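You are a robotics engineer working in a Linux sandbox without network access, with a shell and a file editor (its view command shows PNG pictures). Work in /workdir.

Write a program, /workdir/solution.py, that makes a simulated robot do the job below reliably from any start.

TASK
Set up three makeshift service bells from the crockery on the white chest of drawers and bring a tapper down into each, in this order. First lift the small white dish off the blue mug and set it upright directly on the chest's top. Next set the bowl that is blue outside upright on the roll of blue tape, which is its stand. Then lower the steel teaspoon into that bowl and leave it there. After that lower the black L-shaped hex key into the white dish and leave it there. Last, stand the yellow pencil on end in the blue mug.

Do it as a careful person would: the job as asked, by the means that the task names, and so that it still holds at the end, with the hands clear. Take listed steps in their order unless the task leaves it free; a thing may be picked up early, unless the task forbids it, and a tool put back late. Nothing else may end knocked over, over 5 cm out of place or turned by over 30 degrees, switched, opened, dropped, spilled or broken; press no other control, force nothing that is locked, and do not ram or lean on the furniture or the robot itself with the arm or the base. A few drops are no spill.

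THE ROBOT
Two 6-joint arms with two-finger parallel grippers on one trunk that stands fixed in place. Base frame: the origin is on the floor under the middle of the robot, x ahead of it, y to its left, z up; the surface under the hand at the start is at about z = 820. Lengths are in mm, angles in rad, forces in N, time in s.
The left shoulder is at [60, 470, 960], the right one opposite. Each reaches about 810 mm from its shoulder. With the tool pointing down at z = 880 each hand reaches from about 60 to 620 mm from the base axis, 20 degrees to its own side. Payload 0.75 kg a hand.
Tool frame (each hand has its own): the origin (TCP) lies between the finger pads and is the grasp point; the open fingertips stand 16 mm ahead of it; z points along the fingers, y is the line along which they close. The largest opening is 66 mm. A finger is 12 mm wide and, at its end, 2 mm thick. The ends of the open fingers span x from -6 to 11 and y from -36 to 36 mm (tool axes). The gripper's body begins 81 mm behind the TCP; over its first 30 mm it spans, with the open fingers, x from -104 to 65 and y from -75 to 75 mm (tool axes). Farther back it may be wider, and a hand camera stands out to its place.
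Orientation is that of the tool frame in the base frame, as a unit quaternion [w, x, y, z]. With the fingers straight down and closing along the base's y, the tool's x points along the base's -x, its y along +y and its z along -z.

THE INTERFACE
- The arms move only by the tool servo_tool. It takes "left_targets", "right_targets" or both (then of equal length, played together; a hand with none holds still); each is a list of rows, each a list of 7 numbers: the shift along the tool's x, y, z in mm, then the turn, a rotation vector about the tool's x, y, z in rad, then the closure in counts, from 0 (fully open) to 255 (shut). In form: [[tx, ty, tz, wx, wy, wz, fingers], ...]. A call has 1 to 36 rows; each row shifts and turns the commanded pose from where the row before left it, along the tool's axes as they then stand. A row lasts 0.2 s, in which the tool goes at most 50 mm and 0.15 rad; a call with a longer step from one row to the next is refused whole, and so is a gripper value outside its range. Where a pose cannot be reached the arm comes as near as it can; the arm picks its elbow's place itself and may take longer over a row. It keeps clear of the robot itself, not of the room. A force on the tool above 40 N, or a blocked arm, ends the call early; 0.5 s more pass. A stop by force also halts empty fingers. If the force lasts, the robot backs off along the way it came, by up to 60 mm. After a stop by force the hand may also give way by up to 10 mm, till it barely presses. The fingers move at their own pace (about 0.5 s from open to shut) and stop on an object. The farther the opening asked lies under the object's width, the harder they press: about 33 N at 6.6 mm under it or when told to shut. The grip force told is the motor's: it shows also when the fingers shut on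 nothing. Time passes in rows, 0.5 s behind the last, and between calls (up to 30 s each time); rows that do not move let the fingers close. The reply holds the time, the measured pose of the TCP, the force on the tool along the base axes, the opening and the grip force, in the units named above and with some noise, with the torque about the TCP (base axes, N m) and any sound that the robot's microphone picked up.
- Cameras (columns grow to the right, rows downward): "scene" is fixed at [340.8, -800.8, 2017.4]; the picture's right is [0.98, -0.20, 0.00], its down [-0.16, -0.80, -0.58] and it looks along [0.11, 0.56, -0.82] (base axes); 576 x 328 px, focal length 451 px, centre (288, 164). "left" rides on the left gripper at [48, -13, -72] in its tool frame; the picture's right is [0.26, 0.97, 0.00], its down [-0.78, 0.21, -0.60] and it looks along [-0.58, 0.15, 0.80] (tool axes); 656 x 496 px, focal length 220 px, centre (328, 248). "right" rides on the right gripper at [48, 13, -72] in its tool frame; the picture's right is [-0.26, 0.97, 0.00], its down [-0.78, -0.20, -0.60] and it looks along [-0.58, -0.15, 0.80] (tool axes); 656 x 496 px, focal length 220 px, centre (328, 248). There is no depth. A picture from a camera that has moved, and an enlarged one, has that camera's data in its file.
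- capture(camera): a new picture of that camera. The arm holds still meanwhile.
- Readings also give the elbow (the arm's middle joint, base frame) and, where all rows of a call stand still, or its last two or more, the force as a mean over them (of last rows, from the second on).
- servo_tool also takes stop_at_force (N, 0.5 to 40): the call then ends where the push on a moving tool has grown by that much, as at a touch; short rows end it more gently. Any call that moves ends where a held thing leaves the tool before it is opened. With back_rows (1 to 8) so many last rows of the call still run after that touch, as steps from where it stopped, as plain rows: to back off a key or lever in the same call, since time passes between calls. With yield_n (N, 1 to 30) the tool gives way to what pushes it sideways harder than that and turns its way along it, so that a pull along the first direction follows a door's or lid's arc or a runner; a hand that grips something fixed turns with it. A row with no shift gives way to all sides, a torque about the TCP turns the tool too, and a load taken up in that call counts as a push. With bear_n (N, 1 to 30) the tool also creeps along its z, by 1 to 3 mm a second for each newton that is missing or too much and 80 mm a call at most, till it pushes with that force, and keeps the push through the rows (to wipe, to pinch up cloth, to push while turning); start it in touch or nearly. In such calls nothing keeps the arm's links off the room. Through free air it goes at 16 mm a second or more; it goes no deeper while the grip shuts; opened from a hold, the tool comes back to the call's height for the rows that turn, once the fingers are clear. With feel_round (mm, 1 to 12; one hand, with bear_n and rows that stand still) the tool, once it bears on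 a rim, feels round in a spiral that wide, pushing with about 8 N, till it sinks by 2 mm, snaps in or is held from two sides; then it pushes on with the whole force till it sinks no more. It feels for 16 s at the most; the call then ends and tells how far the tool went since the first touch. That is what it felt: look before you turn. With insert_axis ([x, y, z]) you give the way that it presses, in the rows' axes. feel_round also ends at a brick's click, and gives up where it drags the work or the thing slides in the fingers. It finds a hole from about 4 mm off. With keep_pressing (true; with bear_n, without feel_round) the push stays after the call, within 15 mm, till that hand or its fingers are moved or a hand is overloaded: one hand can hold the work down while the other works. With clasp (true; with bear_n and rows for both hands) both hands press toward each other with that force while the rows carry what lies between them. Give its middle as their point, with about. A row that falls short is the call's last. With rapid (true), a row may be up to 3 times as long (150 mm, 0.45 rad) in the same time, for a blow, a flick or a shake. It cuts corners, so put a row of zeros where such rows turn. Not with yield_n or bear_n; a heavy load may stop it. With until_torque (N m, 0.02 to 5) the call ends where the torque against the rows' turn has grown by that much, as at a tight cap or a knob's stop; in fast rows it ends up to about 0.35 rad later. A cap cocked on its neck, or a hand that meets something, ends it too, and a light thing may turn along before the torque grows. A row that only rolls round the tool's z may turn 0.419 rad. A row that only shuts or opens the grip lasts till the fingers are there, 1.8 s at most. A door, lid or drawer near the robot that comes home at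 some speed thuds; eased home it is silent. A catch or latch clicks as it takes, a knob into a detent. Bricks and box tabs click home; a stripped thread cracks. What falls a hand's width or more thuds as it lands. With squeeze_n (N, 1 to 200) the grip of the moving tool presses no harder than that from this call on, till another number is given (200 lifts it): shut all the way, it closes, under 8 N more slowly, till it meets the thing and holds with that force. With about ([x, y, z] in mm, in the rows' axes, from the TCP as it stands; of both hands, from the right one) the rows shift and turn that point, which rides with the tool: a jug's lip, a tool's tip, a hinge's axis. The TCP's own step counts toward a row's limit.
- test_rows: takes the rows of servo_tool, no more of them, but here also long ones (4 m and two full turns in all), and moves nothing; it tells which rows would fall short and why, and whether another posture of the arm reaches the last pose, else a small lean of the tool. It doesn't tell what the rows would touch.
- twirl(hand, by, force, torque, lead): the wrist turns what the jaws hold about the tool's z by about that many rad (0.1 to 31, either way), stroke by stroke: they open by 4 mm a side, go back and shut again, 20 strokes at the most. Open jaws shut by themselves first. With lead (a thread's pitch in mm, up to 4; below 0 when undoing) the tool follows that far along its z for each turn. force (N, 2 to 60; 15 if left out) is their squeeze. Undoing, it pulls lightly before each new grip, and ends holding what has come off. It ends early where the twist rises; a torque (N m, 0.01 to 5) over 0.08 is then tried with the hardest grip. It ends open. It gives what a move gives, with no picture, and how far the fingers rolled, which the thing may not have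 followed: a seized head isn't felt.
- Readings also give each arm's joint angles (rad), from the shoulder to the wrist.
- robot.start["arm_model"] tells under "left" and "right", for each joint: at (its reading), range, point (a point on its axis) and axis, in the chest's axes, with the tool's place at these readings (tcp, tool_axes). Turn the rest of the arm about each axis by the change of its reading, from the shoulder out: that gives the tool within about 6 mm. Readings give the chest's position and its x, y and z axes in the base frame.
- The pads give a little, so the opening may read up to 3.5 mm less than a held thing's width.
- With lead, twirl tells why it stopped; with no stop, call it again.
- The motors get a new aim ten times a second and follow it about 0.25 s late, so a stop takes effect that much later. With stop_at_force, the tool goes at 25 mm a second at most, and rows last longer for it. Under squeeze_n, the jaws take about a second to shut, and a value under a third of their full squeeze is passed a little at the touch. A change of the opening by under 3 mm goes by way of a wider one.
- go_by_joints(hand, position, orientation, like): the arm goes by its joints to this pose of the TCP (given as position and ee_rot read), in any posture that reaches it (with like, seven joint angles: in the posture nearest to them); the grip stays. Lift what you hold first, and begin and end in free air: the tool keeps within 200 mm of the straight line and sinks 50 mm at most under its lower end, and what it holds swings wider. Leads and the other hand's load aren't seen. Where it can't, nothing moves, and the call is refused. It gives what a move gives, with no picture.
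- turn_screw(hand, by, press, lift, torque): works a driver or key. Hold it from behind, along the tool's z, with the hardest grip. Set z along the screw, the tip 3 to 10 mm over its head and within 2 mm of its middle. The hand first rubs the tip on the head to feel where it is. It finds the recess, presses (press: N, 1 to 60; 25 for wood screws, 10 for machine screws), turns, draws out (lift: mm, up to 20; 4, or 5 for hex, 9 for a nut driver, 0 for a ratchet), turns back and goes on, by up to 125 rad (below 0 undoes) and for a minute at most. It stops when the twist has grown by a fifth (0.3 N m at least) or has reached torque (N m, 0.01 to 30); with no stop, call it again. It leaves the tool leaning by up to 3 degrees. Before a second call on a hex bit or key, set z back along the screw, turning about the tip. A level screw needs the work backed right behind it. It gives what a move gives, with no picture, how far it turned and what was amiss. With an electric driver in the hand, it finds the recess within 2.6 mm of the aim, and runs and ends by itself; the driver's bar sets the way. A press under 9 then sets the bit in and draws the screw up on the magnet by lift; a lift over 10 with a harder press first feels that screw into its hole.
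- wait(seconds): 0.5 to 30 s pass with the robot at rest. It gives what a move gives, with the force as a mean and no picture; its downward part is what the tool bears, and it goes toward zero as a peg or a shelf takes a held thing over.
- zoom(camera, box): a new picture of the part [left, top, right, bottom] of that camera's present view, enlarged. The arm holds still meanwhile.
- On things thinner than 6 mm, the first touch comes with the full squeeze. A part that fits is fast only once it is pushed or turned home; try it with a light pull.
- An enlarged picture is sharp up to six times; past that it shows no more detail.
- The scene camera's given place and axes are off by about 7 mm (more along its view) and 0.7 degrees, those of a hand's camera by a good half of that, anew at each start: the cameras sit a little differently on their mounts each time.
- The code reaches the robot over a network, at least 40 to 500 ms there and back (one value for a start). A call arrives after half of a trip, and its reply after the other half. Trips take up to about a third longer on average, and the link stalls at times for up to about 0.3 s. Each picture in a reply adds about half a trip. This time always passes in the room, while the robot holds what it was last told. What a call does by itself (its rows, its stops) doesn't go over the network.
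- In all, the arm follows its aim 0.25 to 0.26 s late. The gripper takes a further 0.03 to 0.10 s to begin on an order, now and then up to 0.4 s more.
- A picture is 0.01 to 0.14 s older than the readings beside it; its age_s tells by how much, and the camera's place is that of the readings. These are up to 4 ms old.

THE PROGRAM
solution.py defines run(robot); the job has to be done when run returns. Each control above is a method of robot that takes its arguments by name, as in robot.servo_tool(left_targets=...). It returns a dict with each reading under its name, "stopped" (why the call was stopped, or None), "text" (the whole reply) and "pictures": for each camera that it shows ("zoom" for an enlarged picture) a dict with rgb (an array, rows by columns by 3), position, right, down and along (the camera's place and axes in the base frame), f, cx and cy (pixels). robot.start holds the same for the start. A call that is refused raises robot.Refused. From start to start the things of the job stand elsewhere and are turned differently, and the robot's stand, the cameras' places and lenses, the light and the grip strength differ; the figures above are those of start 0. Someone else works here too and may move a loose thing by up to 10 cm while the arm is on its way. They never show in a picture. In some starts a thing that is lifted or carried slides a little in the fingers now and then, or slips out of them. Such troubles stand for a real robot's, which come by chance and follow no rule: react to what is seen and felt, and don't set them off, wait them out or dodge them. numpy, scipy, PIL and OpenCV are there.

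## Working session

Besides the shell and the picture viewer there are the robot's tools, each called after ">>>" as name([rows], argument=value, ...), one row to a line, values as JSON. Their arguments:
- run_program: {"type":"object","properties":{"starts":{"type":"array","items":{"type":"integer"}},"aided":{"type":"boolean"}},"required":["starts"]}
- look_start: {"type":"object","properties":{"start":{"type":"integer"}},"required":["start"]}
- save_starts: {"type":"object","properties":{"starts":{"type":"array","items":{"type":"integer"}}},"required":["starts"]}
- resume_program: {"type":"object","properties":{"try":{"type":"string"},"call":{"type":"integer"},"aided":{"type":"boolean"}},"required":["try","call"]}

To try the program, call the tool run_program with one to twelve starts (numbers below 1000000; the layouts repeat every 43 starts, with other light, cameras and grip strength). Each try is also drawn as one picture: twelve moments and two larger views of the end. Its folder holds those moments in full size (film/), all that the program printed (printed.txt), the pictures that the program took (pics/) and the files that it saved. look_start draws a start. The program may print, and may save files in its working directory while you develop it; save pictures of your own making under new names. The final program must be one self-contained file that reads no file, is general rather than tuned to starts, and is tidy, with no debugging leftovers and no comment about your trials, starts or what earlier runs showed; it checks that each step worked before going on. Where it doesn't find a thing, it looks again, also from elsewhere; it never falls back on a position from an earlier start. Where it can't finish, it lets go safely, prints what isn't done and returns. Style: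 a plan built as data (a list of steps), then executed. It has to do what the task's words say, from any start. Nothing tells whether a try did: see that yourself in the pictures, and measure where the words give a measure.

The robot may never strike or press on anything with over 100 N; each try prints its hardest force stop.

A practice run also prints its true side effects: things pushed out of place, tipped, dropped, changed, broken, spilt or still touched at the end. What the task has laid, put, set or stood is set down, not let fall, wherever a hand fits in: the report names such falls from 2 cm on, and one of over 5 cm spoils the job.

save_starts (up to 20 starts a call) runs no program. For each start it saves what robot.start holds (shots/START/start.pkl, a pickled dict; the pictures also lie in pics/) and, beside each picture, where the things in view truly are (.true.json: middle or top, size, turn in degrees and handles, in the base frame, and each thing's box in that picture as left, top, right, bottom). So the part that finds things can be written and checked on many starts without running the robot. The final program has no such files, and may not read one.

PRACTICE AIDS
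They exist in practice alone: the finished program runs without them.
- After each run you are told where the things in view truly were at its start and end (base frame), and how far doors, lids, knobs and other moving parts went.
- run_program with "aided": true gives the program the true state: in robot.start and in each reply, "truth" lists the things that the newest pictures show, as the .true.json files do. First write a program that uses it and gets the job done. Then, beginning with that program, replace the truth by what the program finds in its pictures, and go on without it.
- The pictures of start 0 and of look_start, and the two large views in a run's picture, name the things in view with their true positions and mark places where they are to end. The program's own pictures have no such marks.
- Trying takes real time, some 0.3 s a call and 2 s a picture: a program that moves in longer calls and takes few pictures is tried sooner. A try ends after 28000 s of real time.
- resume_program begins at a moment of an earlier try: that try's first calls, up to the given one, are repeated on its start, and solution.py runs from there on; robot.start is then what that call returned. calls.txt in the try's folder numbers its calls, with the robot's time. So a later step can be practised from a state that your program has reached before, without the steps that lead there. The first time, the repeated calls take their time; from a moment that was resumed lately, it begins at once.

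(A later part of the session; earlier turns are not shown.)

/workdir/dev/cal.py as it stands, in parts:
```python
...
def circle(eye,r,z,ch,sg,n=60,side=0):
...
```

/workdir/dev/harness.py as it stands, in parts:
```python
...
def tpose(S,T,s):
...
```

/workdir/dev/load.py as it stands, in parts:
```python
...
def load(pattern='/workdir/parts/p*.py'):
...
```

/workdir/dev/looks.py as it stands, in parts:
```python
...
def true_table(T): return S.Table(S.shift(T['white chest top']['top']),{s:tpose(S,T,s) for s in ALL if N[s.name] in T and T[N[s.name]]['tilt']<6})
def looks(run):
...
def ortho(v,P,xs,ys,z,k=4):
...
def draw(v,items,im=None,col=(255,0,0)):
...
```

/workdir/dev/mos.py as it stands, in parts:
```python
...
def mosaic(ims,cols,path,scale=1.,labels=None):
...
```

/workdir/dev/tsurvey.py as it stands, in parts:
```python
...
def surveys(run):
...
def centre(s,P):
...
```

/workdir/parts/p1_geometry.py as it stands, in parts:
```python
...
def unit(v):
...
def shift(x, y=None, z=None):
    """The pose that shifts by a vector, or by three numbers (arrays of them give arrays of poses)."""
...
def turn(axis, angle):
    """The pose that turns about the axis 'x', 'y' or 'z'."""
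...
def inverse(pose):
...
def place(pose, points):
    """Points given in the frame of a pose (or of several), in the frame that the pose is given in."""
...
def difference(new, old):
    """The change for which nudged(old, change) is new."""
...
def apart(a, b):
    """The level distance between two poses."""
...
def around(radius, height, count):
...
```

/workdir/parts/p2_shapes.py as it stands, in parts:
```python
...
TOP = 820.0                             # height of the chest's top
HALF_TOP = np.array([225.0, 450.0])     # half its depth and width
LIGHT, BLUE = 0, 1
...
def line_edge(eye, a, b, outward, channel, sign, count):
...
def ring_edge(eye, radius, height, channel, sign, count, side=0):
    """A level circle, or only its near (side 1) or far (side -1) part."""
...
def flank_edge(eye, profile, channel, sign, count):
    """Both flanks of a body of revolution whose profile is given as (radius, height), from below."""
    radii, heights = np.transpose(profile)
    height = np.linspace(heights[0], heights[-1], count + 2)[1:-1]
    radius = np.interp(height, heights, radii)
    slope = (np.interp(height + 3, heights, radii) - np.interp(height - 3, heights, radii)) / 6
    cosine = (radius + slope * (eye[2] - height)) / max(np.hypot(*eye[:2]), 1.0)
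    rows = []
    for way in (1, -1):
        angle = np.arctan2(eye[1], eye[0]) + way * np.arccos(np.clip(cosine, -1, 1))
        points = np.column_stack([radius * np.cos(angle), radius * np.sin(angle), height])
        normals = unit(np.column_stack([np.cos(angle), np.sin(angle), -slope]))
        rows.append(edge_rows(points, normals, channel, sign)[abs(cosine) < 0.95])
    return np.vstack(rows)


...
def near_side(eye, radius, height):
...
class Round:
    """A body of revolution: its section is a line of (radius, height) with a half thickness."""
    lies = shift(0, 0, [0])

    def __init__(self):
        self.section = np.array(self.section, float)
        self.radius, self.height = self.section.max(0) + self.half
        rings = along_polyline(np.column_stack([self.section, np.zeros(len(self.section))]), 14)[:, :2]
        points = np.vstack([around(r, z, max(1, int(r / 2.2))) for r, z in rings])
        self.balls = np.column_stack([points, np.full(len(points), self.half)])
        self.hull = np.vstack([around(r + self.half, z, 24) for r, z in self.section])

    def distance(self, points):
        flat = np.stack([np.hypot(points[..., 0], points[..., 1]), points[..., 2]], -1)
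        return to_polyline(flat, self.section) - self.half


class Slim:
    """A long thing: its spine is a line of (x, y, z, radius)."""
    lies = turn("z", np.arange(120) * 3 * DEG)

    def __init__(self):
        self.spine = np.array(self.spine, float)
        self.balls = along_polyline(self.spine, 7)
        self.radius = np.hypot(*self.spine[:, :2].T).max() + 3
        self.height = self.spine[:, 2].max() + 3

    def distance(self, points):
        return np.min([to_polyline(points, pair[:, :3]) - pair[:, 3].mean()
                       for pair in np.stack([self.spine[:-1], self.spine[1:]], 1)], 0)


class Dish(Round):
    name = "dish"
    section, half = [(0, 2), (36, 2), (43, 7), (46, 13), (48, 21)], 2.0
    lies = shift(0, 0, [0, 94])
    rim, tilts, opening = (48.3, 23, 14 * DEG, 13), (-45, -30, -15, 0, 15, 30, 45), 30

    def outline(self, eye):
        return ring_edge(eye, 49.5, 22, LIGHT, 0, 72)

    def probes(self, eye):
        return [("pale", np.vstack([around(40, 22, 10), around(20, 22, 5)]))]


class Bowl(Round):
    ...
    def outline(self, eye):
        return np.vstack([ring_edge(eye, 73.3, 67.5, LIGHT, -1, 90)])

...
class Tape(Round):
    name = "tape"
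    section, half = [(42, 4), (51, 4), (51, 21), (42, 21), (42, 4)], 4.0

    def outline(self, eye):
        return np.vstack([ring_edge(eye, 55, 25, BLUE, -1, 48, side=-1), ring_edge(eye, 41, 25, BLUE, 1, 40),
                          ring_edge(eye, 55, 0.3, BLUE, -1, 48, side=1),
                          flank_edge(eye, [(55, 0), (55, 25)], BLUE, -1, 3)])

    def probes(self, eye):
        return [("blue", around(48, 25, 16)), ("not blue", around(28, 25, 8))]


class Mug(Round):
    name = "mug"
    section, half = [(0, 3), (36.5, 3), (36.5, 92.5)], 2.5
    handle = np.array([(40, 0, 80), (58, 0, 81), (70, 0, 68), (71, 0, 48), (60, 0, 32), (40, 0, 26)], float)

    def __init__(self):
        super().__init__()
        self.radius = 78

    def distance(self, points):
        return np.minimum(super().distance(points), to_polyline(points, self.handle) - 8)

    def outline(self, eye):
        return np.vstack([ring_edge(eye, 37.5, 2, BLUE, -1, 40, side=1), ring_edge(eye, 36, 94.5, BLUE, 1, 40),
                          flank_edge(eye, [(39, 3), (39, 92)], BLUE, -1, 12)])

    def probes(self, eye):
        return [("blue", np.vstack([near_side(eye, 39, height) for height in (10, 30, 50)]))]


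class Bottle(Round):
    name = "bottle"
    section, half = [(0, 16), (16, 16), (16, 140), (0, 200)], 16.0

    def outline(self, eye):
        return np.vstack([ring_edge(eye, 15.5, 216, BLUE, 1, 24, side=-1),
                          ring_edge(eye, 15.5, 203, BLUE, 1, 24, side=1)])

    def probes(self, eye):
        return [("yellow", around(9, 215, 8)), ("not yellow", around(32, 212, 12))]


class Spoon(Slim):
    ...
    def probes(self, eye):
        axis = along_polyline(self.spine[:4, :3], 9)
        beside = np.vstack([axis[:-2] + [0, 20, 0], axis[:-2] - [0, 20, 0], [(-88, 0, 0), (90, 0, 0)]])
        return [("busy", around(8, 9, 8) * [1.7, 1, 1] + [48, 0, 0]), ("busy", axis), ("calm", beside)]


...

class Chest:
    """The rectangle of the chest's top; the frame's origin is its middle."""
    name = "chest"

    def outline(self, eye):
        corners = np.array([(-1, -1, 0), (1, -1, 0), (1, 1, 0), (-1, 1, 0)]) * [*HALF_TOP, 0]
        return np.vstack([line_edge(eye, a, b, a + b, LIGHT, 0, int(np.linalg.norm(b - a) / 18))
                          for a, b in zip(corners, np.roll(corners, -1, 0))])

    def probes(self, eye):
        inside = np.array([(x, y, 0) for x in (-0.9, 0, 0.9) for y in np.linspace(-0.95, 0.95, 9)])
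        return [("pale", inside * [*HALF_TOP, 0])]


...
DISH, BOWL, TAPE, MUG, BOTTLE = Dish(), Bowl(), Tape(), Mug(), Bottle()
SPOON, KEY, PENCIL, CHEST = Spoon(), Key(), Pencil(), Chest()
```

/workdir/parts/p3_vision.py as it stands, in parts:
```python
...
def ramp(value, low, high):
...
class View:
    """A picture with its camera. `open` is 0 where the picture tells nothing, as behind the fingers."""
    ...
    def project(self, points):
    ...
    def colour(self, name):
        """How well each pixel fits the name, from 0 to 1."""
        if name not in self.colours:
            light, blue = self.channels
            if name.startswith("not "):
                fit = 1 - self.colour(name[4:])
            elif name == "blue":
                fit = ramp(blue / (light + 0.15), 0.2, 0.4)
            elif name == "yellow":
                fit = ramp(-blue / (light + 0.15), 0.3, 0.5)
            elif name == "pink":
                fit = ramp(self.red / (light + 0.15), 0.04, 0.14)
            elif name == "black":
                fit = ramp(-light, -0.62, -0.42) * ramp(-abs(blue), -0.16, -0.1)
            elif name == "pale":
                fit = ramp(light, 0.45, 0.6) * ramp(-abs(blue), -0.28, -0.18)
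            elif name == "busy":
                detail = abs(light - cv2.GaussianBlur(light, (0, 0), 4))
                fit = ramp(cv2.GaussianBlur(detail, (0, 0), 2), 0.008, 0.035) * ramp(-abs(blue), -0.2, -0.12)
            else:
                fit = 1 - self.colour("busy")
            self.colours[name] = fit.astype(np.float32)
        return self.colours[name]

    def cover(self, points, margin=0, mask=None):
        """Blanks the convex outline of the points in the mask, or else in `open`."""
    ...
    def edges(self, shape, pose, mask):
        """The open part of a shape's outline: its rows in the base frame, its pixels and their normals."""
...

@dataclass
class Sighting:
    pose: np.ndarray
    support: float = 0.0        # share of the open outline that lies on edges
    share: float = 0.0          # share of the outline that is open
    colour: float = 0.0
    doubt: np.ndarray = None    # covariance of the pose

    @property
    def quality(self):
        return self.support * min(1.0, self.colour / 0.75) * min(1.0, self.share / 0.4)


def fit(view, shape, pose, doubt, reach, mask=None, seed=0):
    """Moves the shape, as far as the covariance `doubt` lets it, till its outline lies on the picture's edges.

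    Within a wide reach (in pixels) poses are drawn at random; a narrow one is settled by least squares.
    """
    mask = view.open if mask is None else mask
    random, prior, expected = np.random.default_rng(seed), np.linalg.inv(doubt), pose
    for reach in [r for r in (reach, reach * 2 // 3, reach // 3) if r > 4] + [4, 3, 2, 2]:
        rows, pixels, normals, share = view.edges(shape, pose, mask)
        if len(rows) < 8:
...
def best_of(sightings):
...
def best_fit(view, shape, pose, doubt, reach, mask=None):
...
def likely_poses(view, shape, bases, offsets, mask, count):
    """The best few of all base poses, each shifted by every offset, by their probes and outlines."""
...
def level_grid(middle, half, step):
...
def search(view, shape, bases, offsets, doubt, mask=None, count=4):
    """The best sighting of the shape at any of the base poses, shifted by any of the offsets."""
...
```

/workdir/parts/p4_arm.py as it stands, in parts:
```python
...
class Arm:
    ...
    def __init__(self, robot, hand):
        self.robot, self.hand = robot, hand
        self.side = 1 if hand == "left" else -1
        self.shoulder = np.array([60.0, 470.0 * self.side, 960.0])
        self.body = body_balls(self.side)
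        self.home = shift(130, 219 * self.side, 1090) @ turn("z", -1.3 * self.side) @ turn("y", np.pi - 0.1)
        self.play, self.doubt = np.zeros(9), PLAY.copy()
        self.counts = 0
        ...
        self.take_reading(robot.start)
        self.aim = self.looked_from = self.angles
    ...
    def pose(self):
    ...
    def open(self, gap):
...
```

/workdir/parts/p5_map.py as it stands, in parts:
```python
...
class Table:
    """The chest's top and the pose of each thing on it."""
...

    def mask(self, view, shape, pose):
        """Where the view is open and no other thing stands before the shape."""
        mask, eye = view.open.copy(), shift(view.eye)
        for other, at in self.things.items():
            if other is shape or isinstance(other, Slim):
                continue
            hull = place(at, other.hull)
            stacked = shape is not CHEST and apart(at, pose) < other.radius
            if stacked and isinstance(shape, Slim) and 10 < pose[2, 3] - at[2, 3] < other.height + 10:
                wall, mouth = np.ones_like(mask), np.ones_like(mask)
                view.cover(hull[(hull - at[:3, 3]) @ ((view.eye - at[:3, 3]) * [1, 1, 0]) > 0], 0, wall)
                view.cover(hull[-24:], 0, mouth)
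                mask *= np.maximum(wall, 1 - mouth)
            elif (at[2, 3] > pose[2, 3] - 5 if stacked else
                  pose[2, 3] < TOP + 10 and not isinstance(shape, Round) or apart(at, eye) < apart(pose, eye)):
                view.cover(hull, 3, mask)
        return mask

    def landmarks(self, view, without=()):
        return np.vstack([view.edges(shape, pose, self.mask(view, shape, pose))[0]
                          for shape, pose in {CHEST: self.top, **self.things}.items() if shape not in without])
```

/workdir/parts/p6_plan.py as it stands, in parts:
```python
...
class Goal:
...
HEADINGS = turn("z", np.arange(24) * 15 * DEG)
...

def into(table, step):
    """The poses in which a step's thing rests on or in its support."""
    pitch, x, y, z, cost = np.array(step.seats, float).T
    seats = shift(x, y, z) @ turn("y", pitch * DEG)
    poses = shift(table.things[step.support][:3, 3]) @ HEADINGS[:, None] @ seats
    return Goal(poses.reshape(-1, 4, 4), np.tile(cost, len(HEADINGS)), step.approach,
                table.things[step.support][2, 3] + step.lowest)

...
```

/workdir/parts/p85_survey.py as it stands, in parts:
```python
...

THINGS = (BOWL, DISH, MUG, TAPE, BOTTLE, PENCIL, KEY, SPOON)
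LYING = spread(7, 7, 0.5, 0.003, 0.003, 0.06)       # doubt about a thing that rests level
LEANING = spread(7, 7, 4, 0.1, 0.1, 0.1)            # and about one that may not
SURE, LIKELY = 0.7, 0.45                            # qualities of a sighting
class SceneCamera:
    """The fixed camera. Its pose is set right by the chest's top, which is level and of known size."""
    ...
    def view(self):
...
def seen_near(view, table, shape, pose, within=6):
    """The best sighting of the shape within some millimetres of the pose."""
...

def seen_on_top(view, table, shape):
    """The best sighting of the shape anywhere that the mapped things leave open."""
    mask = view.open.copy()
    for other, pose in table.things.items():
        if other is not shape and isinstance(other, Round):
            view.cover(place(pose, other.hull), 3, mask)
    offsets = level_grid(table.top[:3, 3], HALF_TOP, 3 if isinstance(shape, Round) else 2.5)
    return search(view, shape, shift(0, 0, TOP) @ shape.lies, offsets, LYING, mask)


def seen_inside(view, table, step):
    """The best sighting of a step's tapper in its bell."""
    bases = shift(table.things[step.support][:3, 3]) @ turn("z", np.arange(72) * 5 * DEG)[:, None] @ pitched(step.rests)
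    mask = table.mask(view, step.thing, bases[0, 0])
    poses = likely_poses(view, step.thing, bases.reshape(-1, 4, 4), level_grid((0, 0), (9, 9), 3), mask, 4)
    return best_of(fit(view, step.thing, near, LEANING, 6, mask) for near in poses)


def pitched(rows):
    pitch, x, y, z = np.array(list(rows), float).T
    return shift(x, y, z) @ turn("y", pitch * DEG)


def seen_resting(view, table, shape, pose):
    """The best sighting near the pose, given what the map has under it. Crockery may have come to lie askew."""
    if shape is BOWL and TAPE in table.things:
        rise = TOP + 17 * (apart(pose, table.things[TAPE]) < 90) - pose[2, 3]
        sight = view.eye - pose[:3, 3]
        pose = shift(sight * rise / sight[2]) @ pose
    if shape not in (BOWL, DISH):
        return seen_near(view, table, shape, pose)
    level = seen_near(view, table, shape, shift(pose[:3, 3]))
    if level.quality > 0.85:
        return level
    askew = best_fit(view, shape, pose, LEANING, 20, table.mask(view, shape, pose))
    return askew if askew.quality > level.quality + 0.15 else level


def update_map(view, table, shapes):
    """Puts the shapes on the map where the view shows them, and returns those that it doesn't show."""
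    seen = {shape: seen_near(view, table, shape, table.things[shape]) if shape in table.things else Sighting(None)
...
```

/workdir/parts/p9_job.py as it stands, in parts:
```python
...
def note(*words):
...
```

```bash
cd /workdir; kill -- -$(cat /tmp/bash_jobs.1000/09d1e24cad89/pid) 2>/dev/null; cat > /tmp/cache.py <<'E'
import sys; sys.path.insert(0,'dev'); from tsurvey import *
os.makedirs('/tmp/sv',exist_ok=True)
for pat in sys.argv[1:]:
  for d in sorted(glob.glob('/workdir/runs/'+pat)):
    run=os.path.basename(d); r=R(); cam=S.SceneCamera(r); cam.boxes=lambda v:range(1,len(r.p))
    for n,(r.p,T) in enumerate(surveys(run)):
        v=cam.view(); pickle.dump((dict(rgb=v.rgb,f=v.f,cx=v.centre[0]+.5,cy=v.centre[1]+.5),v.pose,cam.top,T),open('/tmp/sv/%s_%02d.pkl'%(run,n),'wb'))
E
python3 /tmp/cache.py '009_*' & python3 /tmp/cache.py '006_*' '008_*' '010_*'; wait; ls /tmp/sv | wc -l; du -sh /tmp/sv
cat > /tmp/sp.py <<'E'
import sys; sys.path.insert(0,'dev'); from tsurvey import *
ims=[];lab=[]
for f in sorted(glob.glob('/tmp/sv/0[01][09]*_00.pkl'))+['/tmp/sv/006_start8_00.pkl']:
    pic,cam,top,T=pickle.load(open(f,'rb')); v=S.View(pic,cam,top); P=S.shift(top[:3,3]-T['white chest top']['top'])@tpose(S,T,S.SPOON)
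    ims.append(ortho(v,P,(-95,95),(-35,35),6,2)); lab.append(f[12:-7])
mosaic(ims,4,'out/sp.png',labels=lab)
E
python3 /tmp/sp.py
```

```text
142
444M	/tmp/svTraceback (most recent call last):
  File "/tmp/cache.py", line 7, in <module>
    v=cam.view(); pickle.dump((dict(rgb=v.rgb,f=v.f,cx=v.centre[0]+.5,cy=v.centre[1]+.5),v.pose,cam.top,T),open('/tmp/sv/%s_%02d.pkl'%(run,n),'wb'))
  File "/workdir/parts/p85_survey.py", line 30, in view
    view = View(joined(wide, tiles), self.pose, self.top)
                ~~~~~~^^^^^^^^^^^^^
  File "/workdir/parts/p3_vision.py", line 235, in joined
    f = max(tile["f"] for tile in tiles)
ValueError: max() iterable argument is empty
```

View /workdir/out/sp.png

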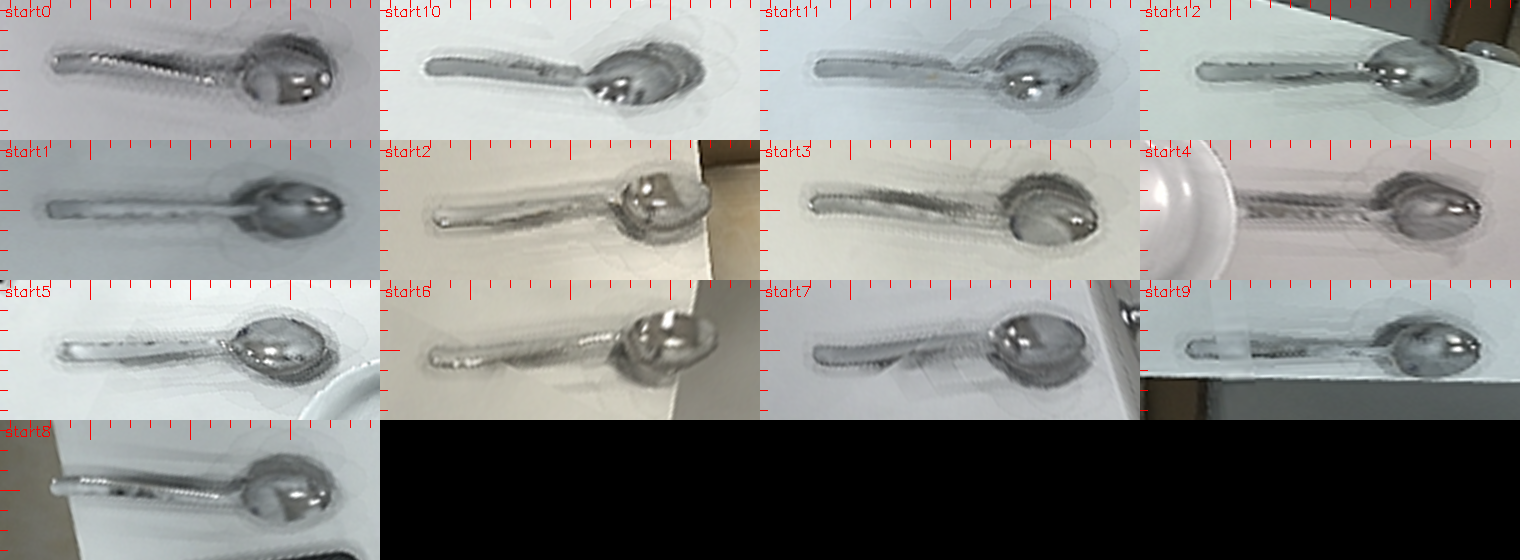

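```bash
cd /workdir; cat > /tmp/ov.py <<'E'
import sys; sys.path.insert(0,'dev'); from tsurvey import *
ims=[]
def get(f):
    pic,cam,top,T=pickle.load(open('/tmp/sv/'+f+'.pkl','rb')); return S.View(pic,cam,top),top,T
for f,s in (('009_start1_03',S.MUG),('009_start5_01',S.MUG),('009_start0_01',S.MUG),('009_start10_01',S.MUG),('009_start3_00',S.DISH),('009_start10_01',S.DISH),('009_start5_01',S.DISH),('009_start12_00',S.BOTTLE)):
    v,top,T=get(f); P=S.shift(top[:3,3]-T['white chest top']['top'])@tpose(S,T,s); u=v.project(S.place(P,[(0,0,s.height*.5)]))[0].astype(int); r=62 if s is not S.BOTTLE else 90
    im=np.pad(v.rgb,((99,99),(99,99),(0,0)))[u[1]+99-r:u[1]+99+r,u[0]+99-r:u[0]+99+r]; k=372/(2*r); im=cv2.resize(im,None,fx=k,fy=k,interpolation=cv2.INTER_CUBIC)
    for p in v.edges(s,P,v.open)[1][::2]: cv2.circle(im,tuple(np.rint((p-u+r+.5)*k-.5).astype(int)),1,(255,0,0),-1)
    ims.append(im)
mosaic(ims,4,'out/ov.png')
v,top,T=get('009_start10_00'); im=draw(v,[(S.CHEST,top)]); print(im.shape,top[:3,3],T['white chest top']['top'],v.eye); cv2.imwrite('out/ov2.png',im[:,300:1300,::-1])
E
python3 /tmp/ov.py
```

```text
(908, 1595, 3) [519.9 175.8 820. ] [511.0, 200.0, 820.0] [  21.4 -833.7 1686. ]
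```

View /workdir/out/ov.png

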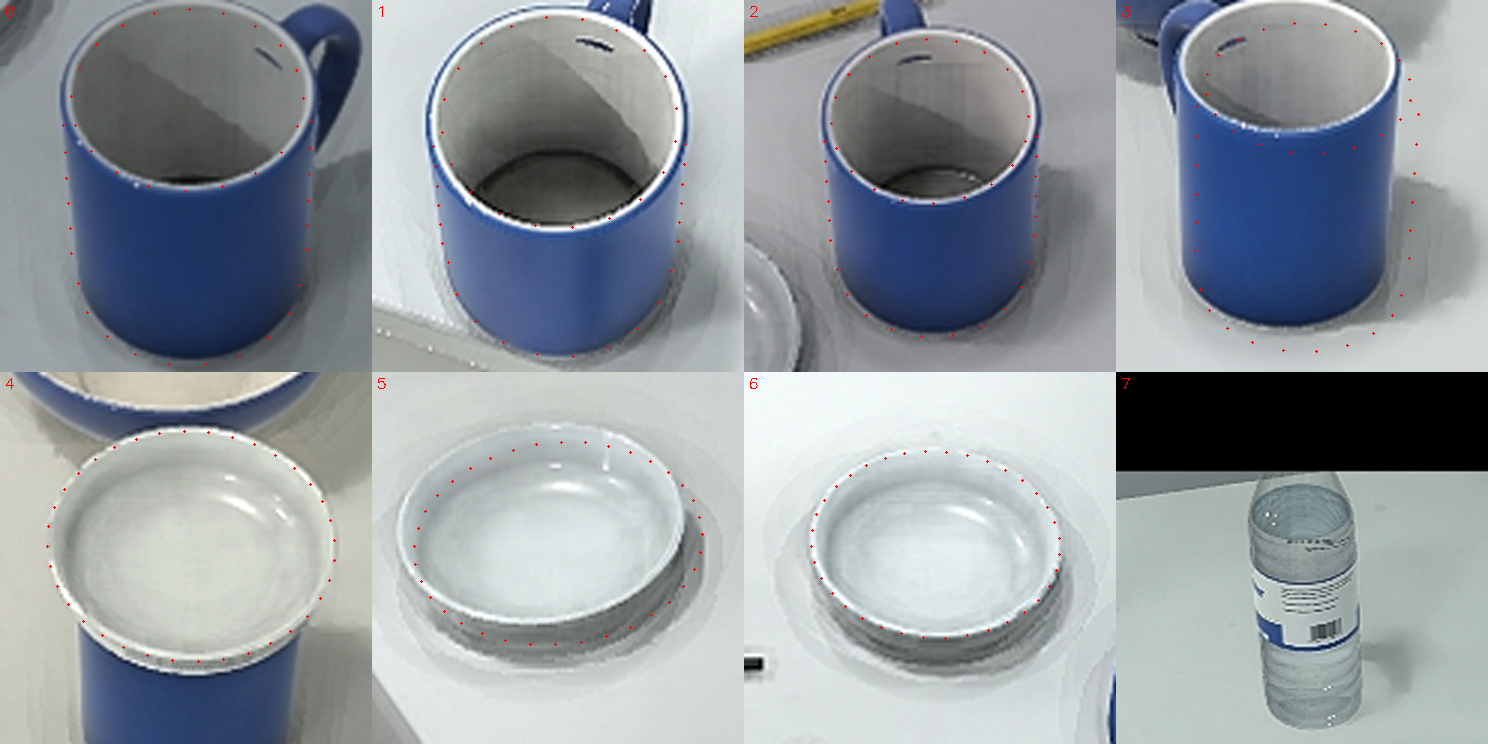

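View /workdir/out/ov2.png

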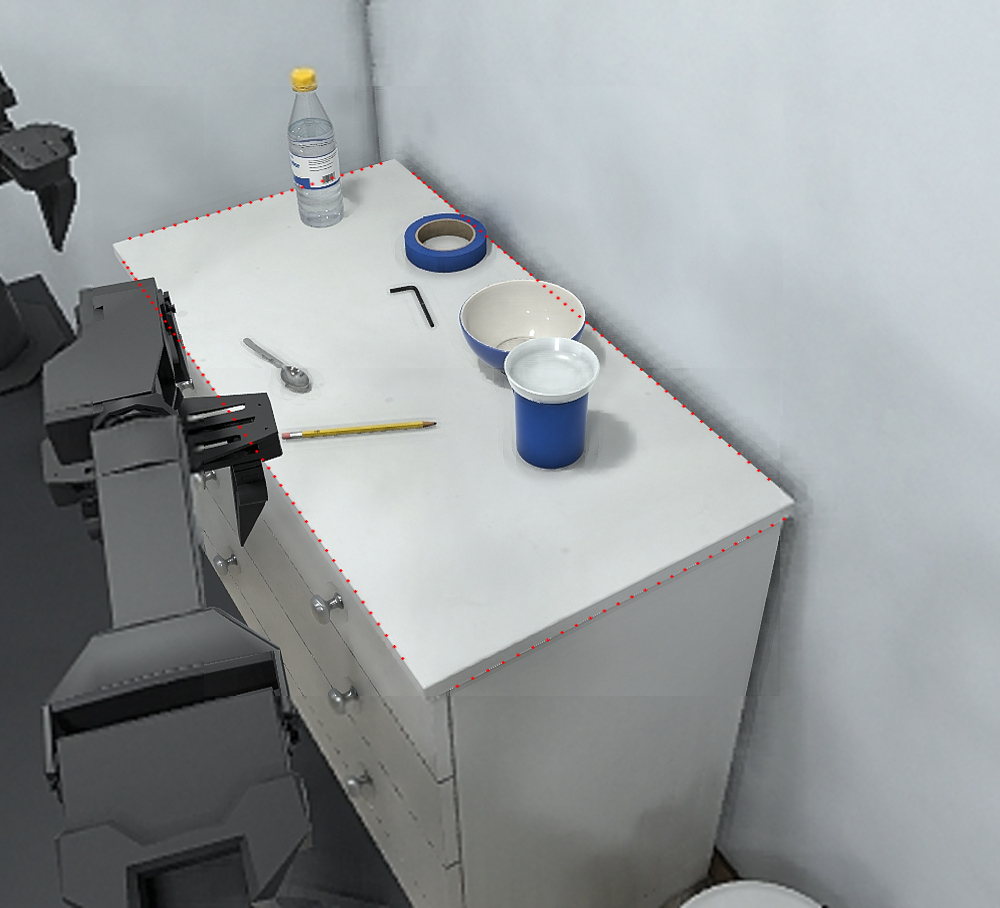

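```bash
cd /workdir; python3 - <<'E'
def sub(p,a,b):
    p='/workdir/parts/'+p; s=open(p).read(); assert a in s,(p,a); open(p,'w').write(s.replace(a,b))
sub('p2_shapes.py','''        self.hull = np.vstack([around(r + self.half, z, 24) for r, z in self.section])
''','''        self.hull = np.vstack([around(r + self.half, z + way * self.half, 24) for r, z in self.section for way in (-1, 1)])
''')
sub('p2_shapes.py','''    lies = shift(0, 0, [0])\n''','''    lies = shift(0, 0, [0])\n''')
sub('p2_shapes.py','''    lies = shift(0, 0, [0, 94])\n''','')
sub('p2_shapes.py','''        return ring_edge(eye, 49.5, 22, LIGHT, 0, 72)''','''        return np.vstack([ring_edge(eye, 49.5, 22, LIGHT, -1, 72, side=1), ring_edge(eye, 49.5, 22, LIGHT, 0, 72, side=-1)])''')
sub('p2_shapes.py','''        return np.vstack([ring_edge(eye, 73.3, 67.5, LIGHT, -1, 90)])''','''        return ring_edge(eye, 73.3, 67.5, LIGHT, -1, 90)''')
sub('p2_shapes.py','''        return [("blue", around(48, 25, 16)), ("not blue", around(28, 25, 8))]''','''        return [("blue", np.vstack([around(48, 25, 16), near_side(eye, 55, 10)])), ("not blue", around(28, 25, 8)),
                ("not blue", near_side(eye, 66, 0))]''')
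sub('p2_shapes.py','''np.vstack([ring_edge(eye, 37.5, 2, BLUE, -1, 40, side=1), ring_edge(eye, 36, 94.5, BLUE, 1, 40),
                          flank_edge(eye, [(39, 3), (39, 92)], BLUE, -1, 12)])''','''np.vstack([ring_edge(eye, MP[0], MP[1], BLUE, -1, 40, side=1), ring_edge(eye, MP[2], MP[3], BLUE, 1, 40),
                          flank_edge(eye, [(MP[4], 3), (MP[5], 92)], BLUE, -1, 12)])''')
sub('p2_shapes.py','class Mug(Round):','MP=[35.5,2,37.2,94.5,36.5,39.3]\nclass Mug(Round):')
sub('p2_shapes.py','''        return [("busy", around(8, 9, 8) * [1.7, 1, 1] + [48, 0, 0]), ("busy", axis), ("calm", beside)]''',
'''        head = np.vstack([around(5, 8, 5), around(10.5, 9, 12)]) * [1.6, 1, 1] + [49, 0, 0]
        return [("steel", head), ("steel", axis), ("not steel", beside)]''')
sub('p2_shapes.py','''        beside = np.vstack([axis[:-2] + [0, 20, 0], axis[:-2] - [0, 20, 0], [(-88, 0, 0), (90, 0, 0)]])''',
'''        beside = np.vstack([axis[:-1] + [0, 17, 0], axis[:-1] - [0, 17, 0], around(30, 6, 8)[[0, 1, 2, 6, 7]] * [1.3, 1, 1] + [49, 0, 0], [(-82, 0, 0)]])''')
sub('p2_shapes.py','''        return np.vstack([line_edge(eye, a, b, a + b, LIGHT, 0, int(np.linalg.norm(b - a) / 18))
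                          for a, b in zip(corners, np.roll(corners, -1, 0))])
''','''        rows = []
        for a, b in zip(corners, np.roll(corners, -1, 0)):
            count, facing = int(np.linalg.norm(b - a) / 18), unit(eye - a) @ unit(a + b) > 0.1
            rows.append(line_edge(eye, a, b, a + b, LIGHT, 0, count))
            if facing:
                rows.append(line_edge(eye, a - SLAB[0] * UP, b - SLAB[0] * UP, -UP, LIGHT, -1, count // 2))
        return np.vstack(rows)
''')
sub('p2_shapes.py','class Chest:','SLAB=[20]\nclass Chest:')
sub('p3_vision.py','''            elif name == "busy":
                detail = abs(light - cv2.GaussianBlur(light, (0, 0), 4))
                fit = ramp(cv2.GaussianBlur(detail, (0, 0), 2), 0.008, 0.035) * ramp(-abs(blue), -0.2, -0.12)
            else:
                fit = 1 - self.colour("busy")
''','''            else:
                size = min(int(46 * self.f / max(self.eye[2] - TOP, 60)) | 1, 151)
                ground = cv2.medianBlur(np.clip(light * 150, 1, 255).astype(np.uint8), size) / np.float32(150)
                contrast = cv2.GaussianBlur(abs(light / ground - 1), (0, 0), 1)
                fit = ramp(contrast, 0.04, 0.13) * ramp(-abs(blue), -0.2, -0.12) * ramp(light, 0.15, 0.3)
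''')
sub('p4_arm.py','shift(130, 219 * self.side, 1090)','shift(75, 219 * self.side, 1040)')
p='/workdir/parts/p5_map.py'; s=open(p).read(); a=s.index('    def mask('); b=s.index('    def landmarks')
s=s[:a]+'''    def mask(self, view, shape, pose):
        """Where the view is open and no other thing stands before the shape."""
        mask, eye = view.open.copy(), shift(view.eye)
        for other, at in self.things.items():
            if other is shape or isinstance(other, Slim):
                continue
            hull, over = place(at, other.hull), pose[2, 3] - at[2, 3]
            if not isinstance(shape, Round) and pose[2, 3] < TOP + 10:
                view.cover(hull, 3, mask)
            elif apart(at, pose) > other.radius:
                if apart(at, eye) < apart(pose, eye):
                    view.cover(hull, 3, mask)
            elif over < 0:
                view.cover(hull, 3, mask)
            elif isinstance(shape, Slim):
                wall, mouth = np.ones_like(mask), np.ones_like(mask)
                view.cover(hull[(hull - at[:3, 3]) @ ((view.eye - at[:3, 3]) * [1, 1, 0]) > 0], 0, wall)
                view.cover(hull[-24:], 0, mouth)
                mask *= np.maximum(wall, 1 - mouth)
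        return mask

'''+s[b:]; open(p,'w').write(s)
E
cat > /tmp/mugfit.py <<'E'
import sys; sys.path.insert(0,'dev'); from tsurvey import *
V=[]
for f in sorted(glob.glob('/tmp/sv/009*_01.pkl')):
    if 'start10' in f: continue
    pic,cam,top,T=pickle.load(open(f,'rb')); v=S.View(pic,cam,top); V.append((v,S.shift(top[:3,3]-T['white chest top']['top'])@tpose(S,T,S.MUG),top))
H=[]
for r in ('009_start0','009_start2','009_start7','009_start11'):
    for n,a,v,t,T in looks(r):
        if S.MUG in t.things and t.things[S.DISH][2,3]<830 and S.apart(S.shift(v.eye),t.things[S.MUG])<260 and v.edges(S.MUG,t.things[S.MUG],t.mask(v,S.MUG,t.things[S.MUG]))[3]>.8: H.append((v,t.things[S.MUG],None))
H=H[::2]; print(len(V),len(H))
def score():
    R=[S.fit(v,S.MUG,P,S.LYING,4) for v,P,_ in V+H]; return np.mean([r.support for r in R[:len(V)]]),np.mean([r.support for r in R[len(V):]])
best=sum(score())
for step in (1,.5):
  for it in range(2):
    for k in range(6):
        for d in (step,-step):
            S.MP[k]+=d; s=sum(score())
            if s>best: best=s; break
            S.MP[k]-=d
  print(S.MP,score())
for z in (14,16,17,18,19,20,21,22,24):
    S.SLAB[0]=z; print(z,'%.3f'%np.mean([S.fit(v,S.CHEST,top,S.LYING*.1,4).support for v,_,top in V]),end='; ')
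E
python3 /tmp/mugfit.py
```

```text
11 1
[36.5, 1, 37.2, 94.5, 36.5, 39.3] (np.float64(0.9432374239685303), np.float64(0.8940163359404213))
[37.0, 1.5, 37.7, 94.0, 37.5, 39.3] (np.float64(0.9888999472735354), np.float64(0.9186233374280393))
14 0.876; 16 0.883; 17 0.909; 18 0.931; 19 0.940; 20 0.942; 21 0.944; 22 0.942; 24 0.915; 
```

```bash
cd /workdir; cat > dev/ed.py <<'E'
def sub(p,a,b):
    p='/workdir/parts/'+p; s=open(p).read(); assert s.count(a)==1,(p,s.count(a),a); open(p,'w').write(s.replace(a,b))
def cut(p,a,b,new):
    p='/workdir/parts/'+p; s=open(p).read(); i=s.index(a); j=s.index(b,i) if b else len(s); open(p,'w').write(s[:i]+new+s[j:])
E
python3 - <<'E'
import sys; sys.path.insert(0,'dev'); from ed import *
sub('p2_shapes.py','MP=[35.5,2,37.2,94.5,36.5,39.3]\n','');sub('p2_shapes.py','SLAB=[20]\n','')
sub('p2_shapes.py','MP[0], MP[1]','37, 1.5');sub('p2_shapes.py','MP[2], MP[3]','37.5, 94');sub('p2_shapes.py','[(MP[4], 3), (MP[5], 92)]','[(37.5, 3), (39.3, 92)]')
sub('p2_shapes.py','a - SLAB[0] * UP, b - SLAB[0] * UP','a - 20 * UP, b - 20 * UP')
sub('p2_shapes.py','''"""The rectangle of the chest's top; the frame's origin is its middle."""''','''"""The slab of the chest's top; the frame's origin is the middle of its upper face."""''')
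sub('p3_vision.py','min(1.0, self.share / 0.4)','min(1.0, self.share / 0.25)')
cut('p8_steps.py','@dataclass',None,'''@dataclass
class Step:
    words: str
    thing: object
    support: object
    seats: dict = None      # where the thing may be let go (see `pitched`), each with what speaks against it
    approach: float = 30.0  # height above the seat from which it is lowered
    lowest: float = 0.0     # least height of the TCP over the support's foot


PLAN = [
    Step("set the white dish upright on the chest's top", DISH, CHEST),
    Step("set the blue bowl upright on the roll of tape", BOWL, TAPE, {(0, 0, 0, 17): 0}, approach=35),
    Step("lower the teaspoon into the bowl", SPOON, BOWL,
         {(22, -16, 0, 45): 0.3, (30, -24, 0, 42): 0, (38, -28, 0, 47): 0.1, (45, -28, 0, 54): 0.4}, approach=75),
    Step("lower the hex key into the dish", KEY, DISH,
         {(15, -15, -15, 16.5): 0, (20, -18, -15, 19.5): 0.1, (26, -18, -15, 24): 0.5}, approach=45),
    Step("stand the pencil on end in the mug", PENCIL, MUG,
         {(90, 0, 0, 92): 0, (81, -6, 0, 91): 0.05, (72, -13, 0, 88): 0.4,
          (270, 0, 0, 92): 0, (261, -6, 0, 91): 0.05, (252, -13, 0, 88): 0.4}, approach=115, lowest=112),
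]
''')
sub('p85_survey.py','''THINGS = (BOWL, DISH, MUG, TAPE, BOTTLE, PENCIL, KEY, SPOON)
''','''RESTS = {   # what else than the top a thing may rest on, and in which poses (see `pitched`)
    DISH: (MUG, [(0, 0, 0, 94)]),
    BOWL: (TAPE, [(0, 0, 0, 17), (8, -5, 0, 20), (15, -9, 0, 22), (22, -13, 0, 25)]),
    SPOON: (BOWL, [(34, -30, 0, 42), (28, -22, 0, 42), (40, -34, 0, 48)]),
    KEY: (DISH, [(15, -17, -15, 16), (165, -17, 15, 21)]),
    PENCIL: (MUG, [(56, -21, 0, 76), (72, -17, 0, 88), (90, -4, 0, 93), (236, -15, 0, 80), (252, -10, 0, 90),
                   (270, 4, 0, 93)]),
}
ROUND_THINGS, SLIM_THINGS = (MUG, DISH, BOWL, TAPE, BOTTLE), (PENCIL, KEY, SPOON)
''')
cut('p85_survey.py','def seen_on_top',None,'''def seen_on_top(view, table, shape):
    """The best sighting of the shape anywhere that the mapped things leave open."""
    mask = view.open.copy()
    for other, pose in table.things.items():
        if other is not shape and isinstance(other, Round):
            view.cover(place(pose, other.hull), 3, mask)
    offsets = level_grid(table.top[:3, 3], HALF_TOP, 3 if isinstance(shape, Round) else 2.5)
    seen = search(view, shape, shift(0, 0, TOP) @ shape.lies, offsets, LYING, mask)
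    if shape in (DISH, BOWL) and 0 < seen.quality < SURE:
        askew = best_fit(view, shape, seen.pose, LEANING, 20, mask)
        seen = askew if askew.quality > seen.quality + 0.2 else seen
    seen.support *= min(1.0, seen.share / shape.least_share)
    return seen


def seen_on_support(view, table, shape):
    """The best sighting of the shape on or in the other thing that it may rest on."""
    if shape not in RESTS or RESTS[shape][0] not in table.things:
        return Sighting(None)
    support, rests = RESTS[shape]
    bases = shift(table.things[support][:3, 3]) @ turn("z", np.arange(72) * 5 * DEG)[:, None] @ pitched(rests)
    mask = table.mask(view, shape, bases[0, 0])
    if isinstance(shape, Round):
        level = seen_near(view, table, shape, bases[0, 0], 8)
        if level.quality > SURE or len(rests) == 1:
            return level
        bases = bases[::3]
    poses = likely_poses(view, shape, bases.reshape(-1, 4, 4), level_grid((0, 0), (9, 9), 3), mask, 4)
    return best_of(fit(view, shape, near, LEANING, 6, mask) for near in poses)


def update_map(view, table, shapes):
    """Puts the shapes on the map where the view shows them, and returns those that it doesn't show."""
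    for _ in range(2):
        seen = {shape: seen_near(view, table, shape, table.things[shape]) if shape in table.things else Sighting(None)
                for shape in shapes}
        unsure = [shape for shape in shapes if seen[shape].quality < SURE or table.collides(shape)]
        for shape in unsure:
            table.things.pop(shape, None)
        for shape in shapes:
            if shape in unsure:
                resting = seen_on_support(view, table, shape)
                seen[shape] = resting if resting.quality > SURE else best_of(
                    [resting, seen[shape], seen_on_top(view, table, shape)])
            if seen[shape].quality > LIKELY / 2:
                table.things[shape] = seen[shape].pose
        if not unsure or isinstance(shapes[0], Slim):
            break
    note("map", seen, unsure)
    missing = [shape for shape in shapes if seen[shape].quality < LIKELY]
    for shape in missing:
        table.things.pop(shape, None)
    return missing
''')
sub('p6_plan.py','''def into(table, step):
    """The poses in which a step's thing rests on or in its support."""
    pitch, x, y, z, cost = np.array(step.seats, float).T
    seats = shift(x, y, z) @ turn("y", pitch * DEG)
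    poses = shift(table.things[step.support][:3, 3]) @ HEADINGS[:, None] @ seats
    return Goal(poses.reshape(-1, 4, 4), np.tile(cost, len(HEADINGS)), step.approach,
''','''def pitched(rows):
    """Poses of a thing in the frame of its support, good at any heading, from rows of (pitch in degrees, x, y, z)."""
    pitch, x, y, z = np.array(list(rows), float).T
    return shift(x, y, z) @ turn("y", pitch * DEG)


def into(table, step):
    """The poses in which a step's thing rests on or in its support."""
    poses = shift(table.things[step.support][:3, 3]) @ HEADINGS[:, None] @ pitched(step.seats)
    return Goal(poses.reshape(-1, 4, 4), np.tile(list(step.seats.values()), len(HEADINGS)), step.approach,
''')
sub('p5_map.py','''    def mask(''','''    def collides(self, shape):
        """Whether the map has a round thing where another one is."""
        pose = self.things[shape]
        return isinstance(shape, Round) and any(
            other.distance(place(inverse(at) @ pose, shape.balls[:, :3])).min() < -3
            for other, at in self.things.items() if other is not shape and isinstance(other, Round))

    def mask(''')
sub('p2_shapes.py','''    lies = shift(0, 0, [0])\n''','''    lies, least_share = shift(0, 0, [0]), 0.5\n''')
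sub('p2_shapes.py','''    lies = turn("z", np.arange(120) * 3 * DEG)\n''','''    lies, least_share = turn("z", np.arange(120) * 3 * DEG), 0.7\n''')
sub('p2_shapes.py','''(42, 21), (42, 4)], 4.0\n''','''(42, 21), (42, 4)], 4.0\n    least_share = 0.25\n''')
sub('p2_shapes.py','''(0, 200)], 16.0\n''','''(0, 200)], 16.0\n    least_share = 1.0\n''')
E
cat > /tmp/cache.py <<'E'
import sys; sys.path.insert(0,'dev'); from tsurvey import *
os.makedirs('/tmp/sv',exist_ok=True)
for pat in sys.argv[1:]:
  for d in sorted(glob.glob('/workdir/runs/'+pat)):
    run=os.path.basename(d); r=R(); cam=S.SceneCamera(r); cam.boxes=lambda v:range(1,len(r.p))
    for n,(r.p,T) in enumerate(surveys(run)):
        v=cam.view(); pickle.dump((dict(rgb=v.rgb,f=v.f,cx=v.centre[0]+.5,cy=v.centre[1]+.5),v.pose,cam.top,T),open('/tmp/sv/%s_%02d.pkl'%(run,n),'wb'))
        if n==0: print(run[-7:],np.rint(cam.top[:2,3]-T['white chest top']['top'][:2]),'%.1f'%(np.arctan2(cam.top[1,0],cam.top[0,0])*57),end='; ')
E
python3 /tmp/cache.py '009_*' > /tmp/a.txt & python3 /tmp/cache.py '006_*' '008_*'; wait; cat /tmp/a.txt
cat > /tmp/spq.py <<'E'
import sys; sys.path.insert(0,'dev'); from tsurvey import *
for f in sorted(glob.glob('/tmp/sv/009*_00.pkl'))+['/tmp/sv/006_start8_00.pkl']:
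    pic,cam,top,T=pickle.load(open(f,'rb')); v=S.View(pic,cam,top); t=true_table(T); off=S.shift(top[:3,3]-T['white chest top']['top']); t=S.Table(top,{s:off@P for s,P in t.things.items()})
    t0=time.time(); a=S.seen_on_top(v,t,S.SPOON); dt=time.time()-t0; P=t.things[S.SPOON]; c=S.seen_on_support(v,t,S.SPOON)
    v.cover(S.place(P,S.SPOON.balls[:,:3]),18); b=S.seen_on_top(v,t,S.SPOON); q=lambda x:'%.2f/%.2f/%.2f'%(x.support,x.share,x.colour)
    print(f[12:-7],'%.0fs'%dt,q(a),S.difference(a.pose,P)[[0,1,5]]*[1,1,57],'false',q(b),'bowl',q(c))
E
echo; python3 /tmp/spq.py
```

```text
_start1 [ 2. -4.] 0.0; start10 [ 3. -2.] 0.0; start11 [-1. -5.] -0.0; start12 [ 7. -3.] -0.0; _start2 [1. 5.] -0.0; _start3 [-7.  0.] -0.0; _start4 [-3. -4.] 0.0; _start5 [-5.  7.] 0.0; _start6 [ 2. -7.] 0.0; _start7 [ 4. -5.] 0.0; _start8 [ 0. -1.] 0.0; _start9 [1. 1.] 0.0; _start0 [-3.  0.] -0.0; _start1 [ 2. -4.] -0.0; _start2 [1. 5.] 0.0; _start3 [-7.  0.] 0.0; _start0 [-3.  0.] -0.0; _start1 [ 2. -4.] -0.0; start10 [ 2. -1.] 0.0; start11 [-1. -5.] -0.0; start12 [ 7. -3.] -0.0; _start2 [1. 5.] 0.0; _start3 [-7.  0.] 0.0; _start4 [-3. -4.] -0.0; _start5 [-5.  7.] 0.0; _start6 [ 2. -7.] -0.0; _start7 [ 4. -5.] 0.0; _start9 [1. 1.] -0.0; 
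start0 6s 0.71/1.00/0.97 [-3.1  1.1  1. ] false 0.62/1.00/0.90 bowl 0.00/0.00/0.00
start10 13s 0.78/1.00/0.97 [-0.6  3.2  0.7] false 0.66/1.00/0.70 bowl 0.64/0.57/0.49
start11 9s 0.62/1.00/0.93 [-2.7  0.6 -2.6] false 0.69/1.00/0.88 bowl 0.00/0.00/0.00
start12 6s 0.74/1.00/0.71 [ 0.8  3.5 -0.3] false 0.52/1.00/0.87 bowl 0.38/0.74/0.44
start1 8s 0.77/1.00/0.70 [-0.7  0.7 -0.5] false 0.56/0.81/0.65 bowl 0.51/1.00/0.52
start2 7s 0.69/1.00/0.87 [ 4.2 -5.   0.6] false 0.58/0.88/0.82 bowl 0.40/0.93/0.31
start3 6s 0.73/1.00/0.96 [-1.1 -5.2 -2.8] false 0.59/1.00/0.72 bowl 0.50/0.93/0.42
start4 7s 0.87/0.78/0.94 [-0.4 -0.5 -0.3] false 0.64/1.00/0.91 bowl 0.48/1.00/0.43
start5 6s 0.68/1.00/0.96 [ 3.6 -3.4 -0.7] false 0.47/0.84/0.89 bowl 0.00/0.00/0.00
start6 8s 0.78/1.00/0.83 [ 0.6  1.3 -1.2] false 0.53/1.00/0.87 bowl 0.00/0.00/0.00
start7 9s 0.76/1.00/0.92 [ 2.5 -3.3  4.1] false 0.56/1.00/0.82 bowl 0.63/1.00/0.49
start9 6s 0.72/1.00/0.77 [-5.2  0.4 -4.9] false 0.60/1.00/0.84 bowl 0.00/0.00/0.00
start8 7s 0.75/1.00/0.80 [ 0.4 -5.3  1. ] false 0.60/1.00/0.91 bowl 0.00/0.00/0.00
```

```bash
cd /workdir; cat > /tmp/spv.py <<'E'
import sys; sys.path.insert(0,'dev'); from tsurvey import *
ims=[]
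for f in ('009_start0_00','009_start11_00','009_start4_00','009_start9_00','009_start7_00','009_start1_00'):
    pic,cam,top,T=pickle.load(open('/tmp/sv/'+f+'.pkl','rb')); v=S.View(pic,cam,top); t=true_table(T); off=S.shift(top[:3,3]-T['white chest top']['top']); t=S.Table(top,{s:off@P for s,P in t.things.items()})
    P=t.things[S.SPOON]; o=v.open.copy(); v.cover(S.place(P,S.SPOON.balls[:,:3]),18); b=S.seen_on_top(v,t,S.SPOON); st=S.View(dict(pic,rgb=np.repeat((v.colour('steel')*255).astype(np.uint8)[...,None],3,2)),cam,top)
    print(b.pose[:3,3]-top[:3,3])
    ims+=[ortho(x,Q,(-95,95),(-35,35),6,2) for Q in (P,b.pose) for x in (v,st)]
mosaic(ims,4,'out/sp.png')
E
python3 /tmp/spv.py
```

```text
[ 193.  -481.9   -0. ]
[ 231.7 -185.6    0. ]
[ 226.9 -298.7    0. ]
[ 226.4 -296.9    0. ]
[ 194.6 -483.6   -0. ]
[ 225.3 -262.5   -0. ]
```

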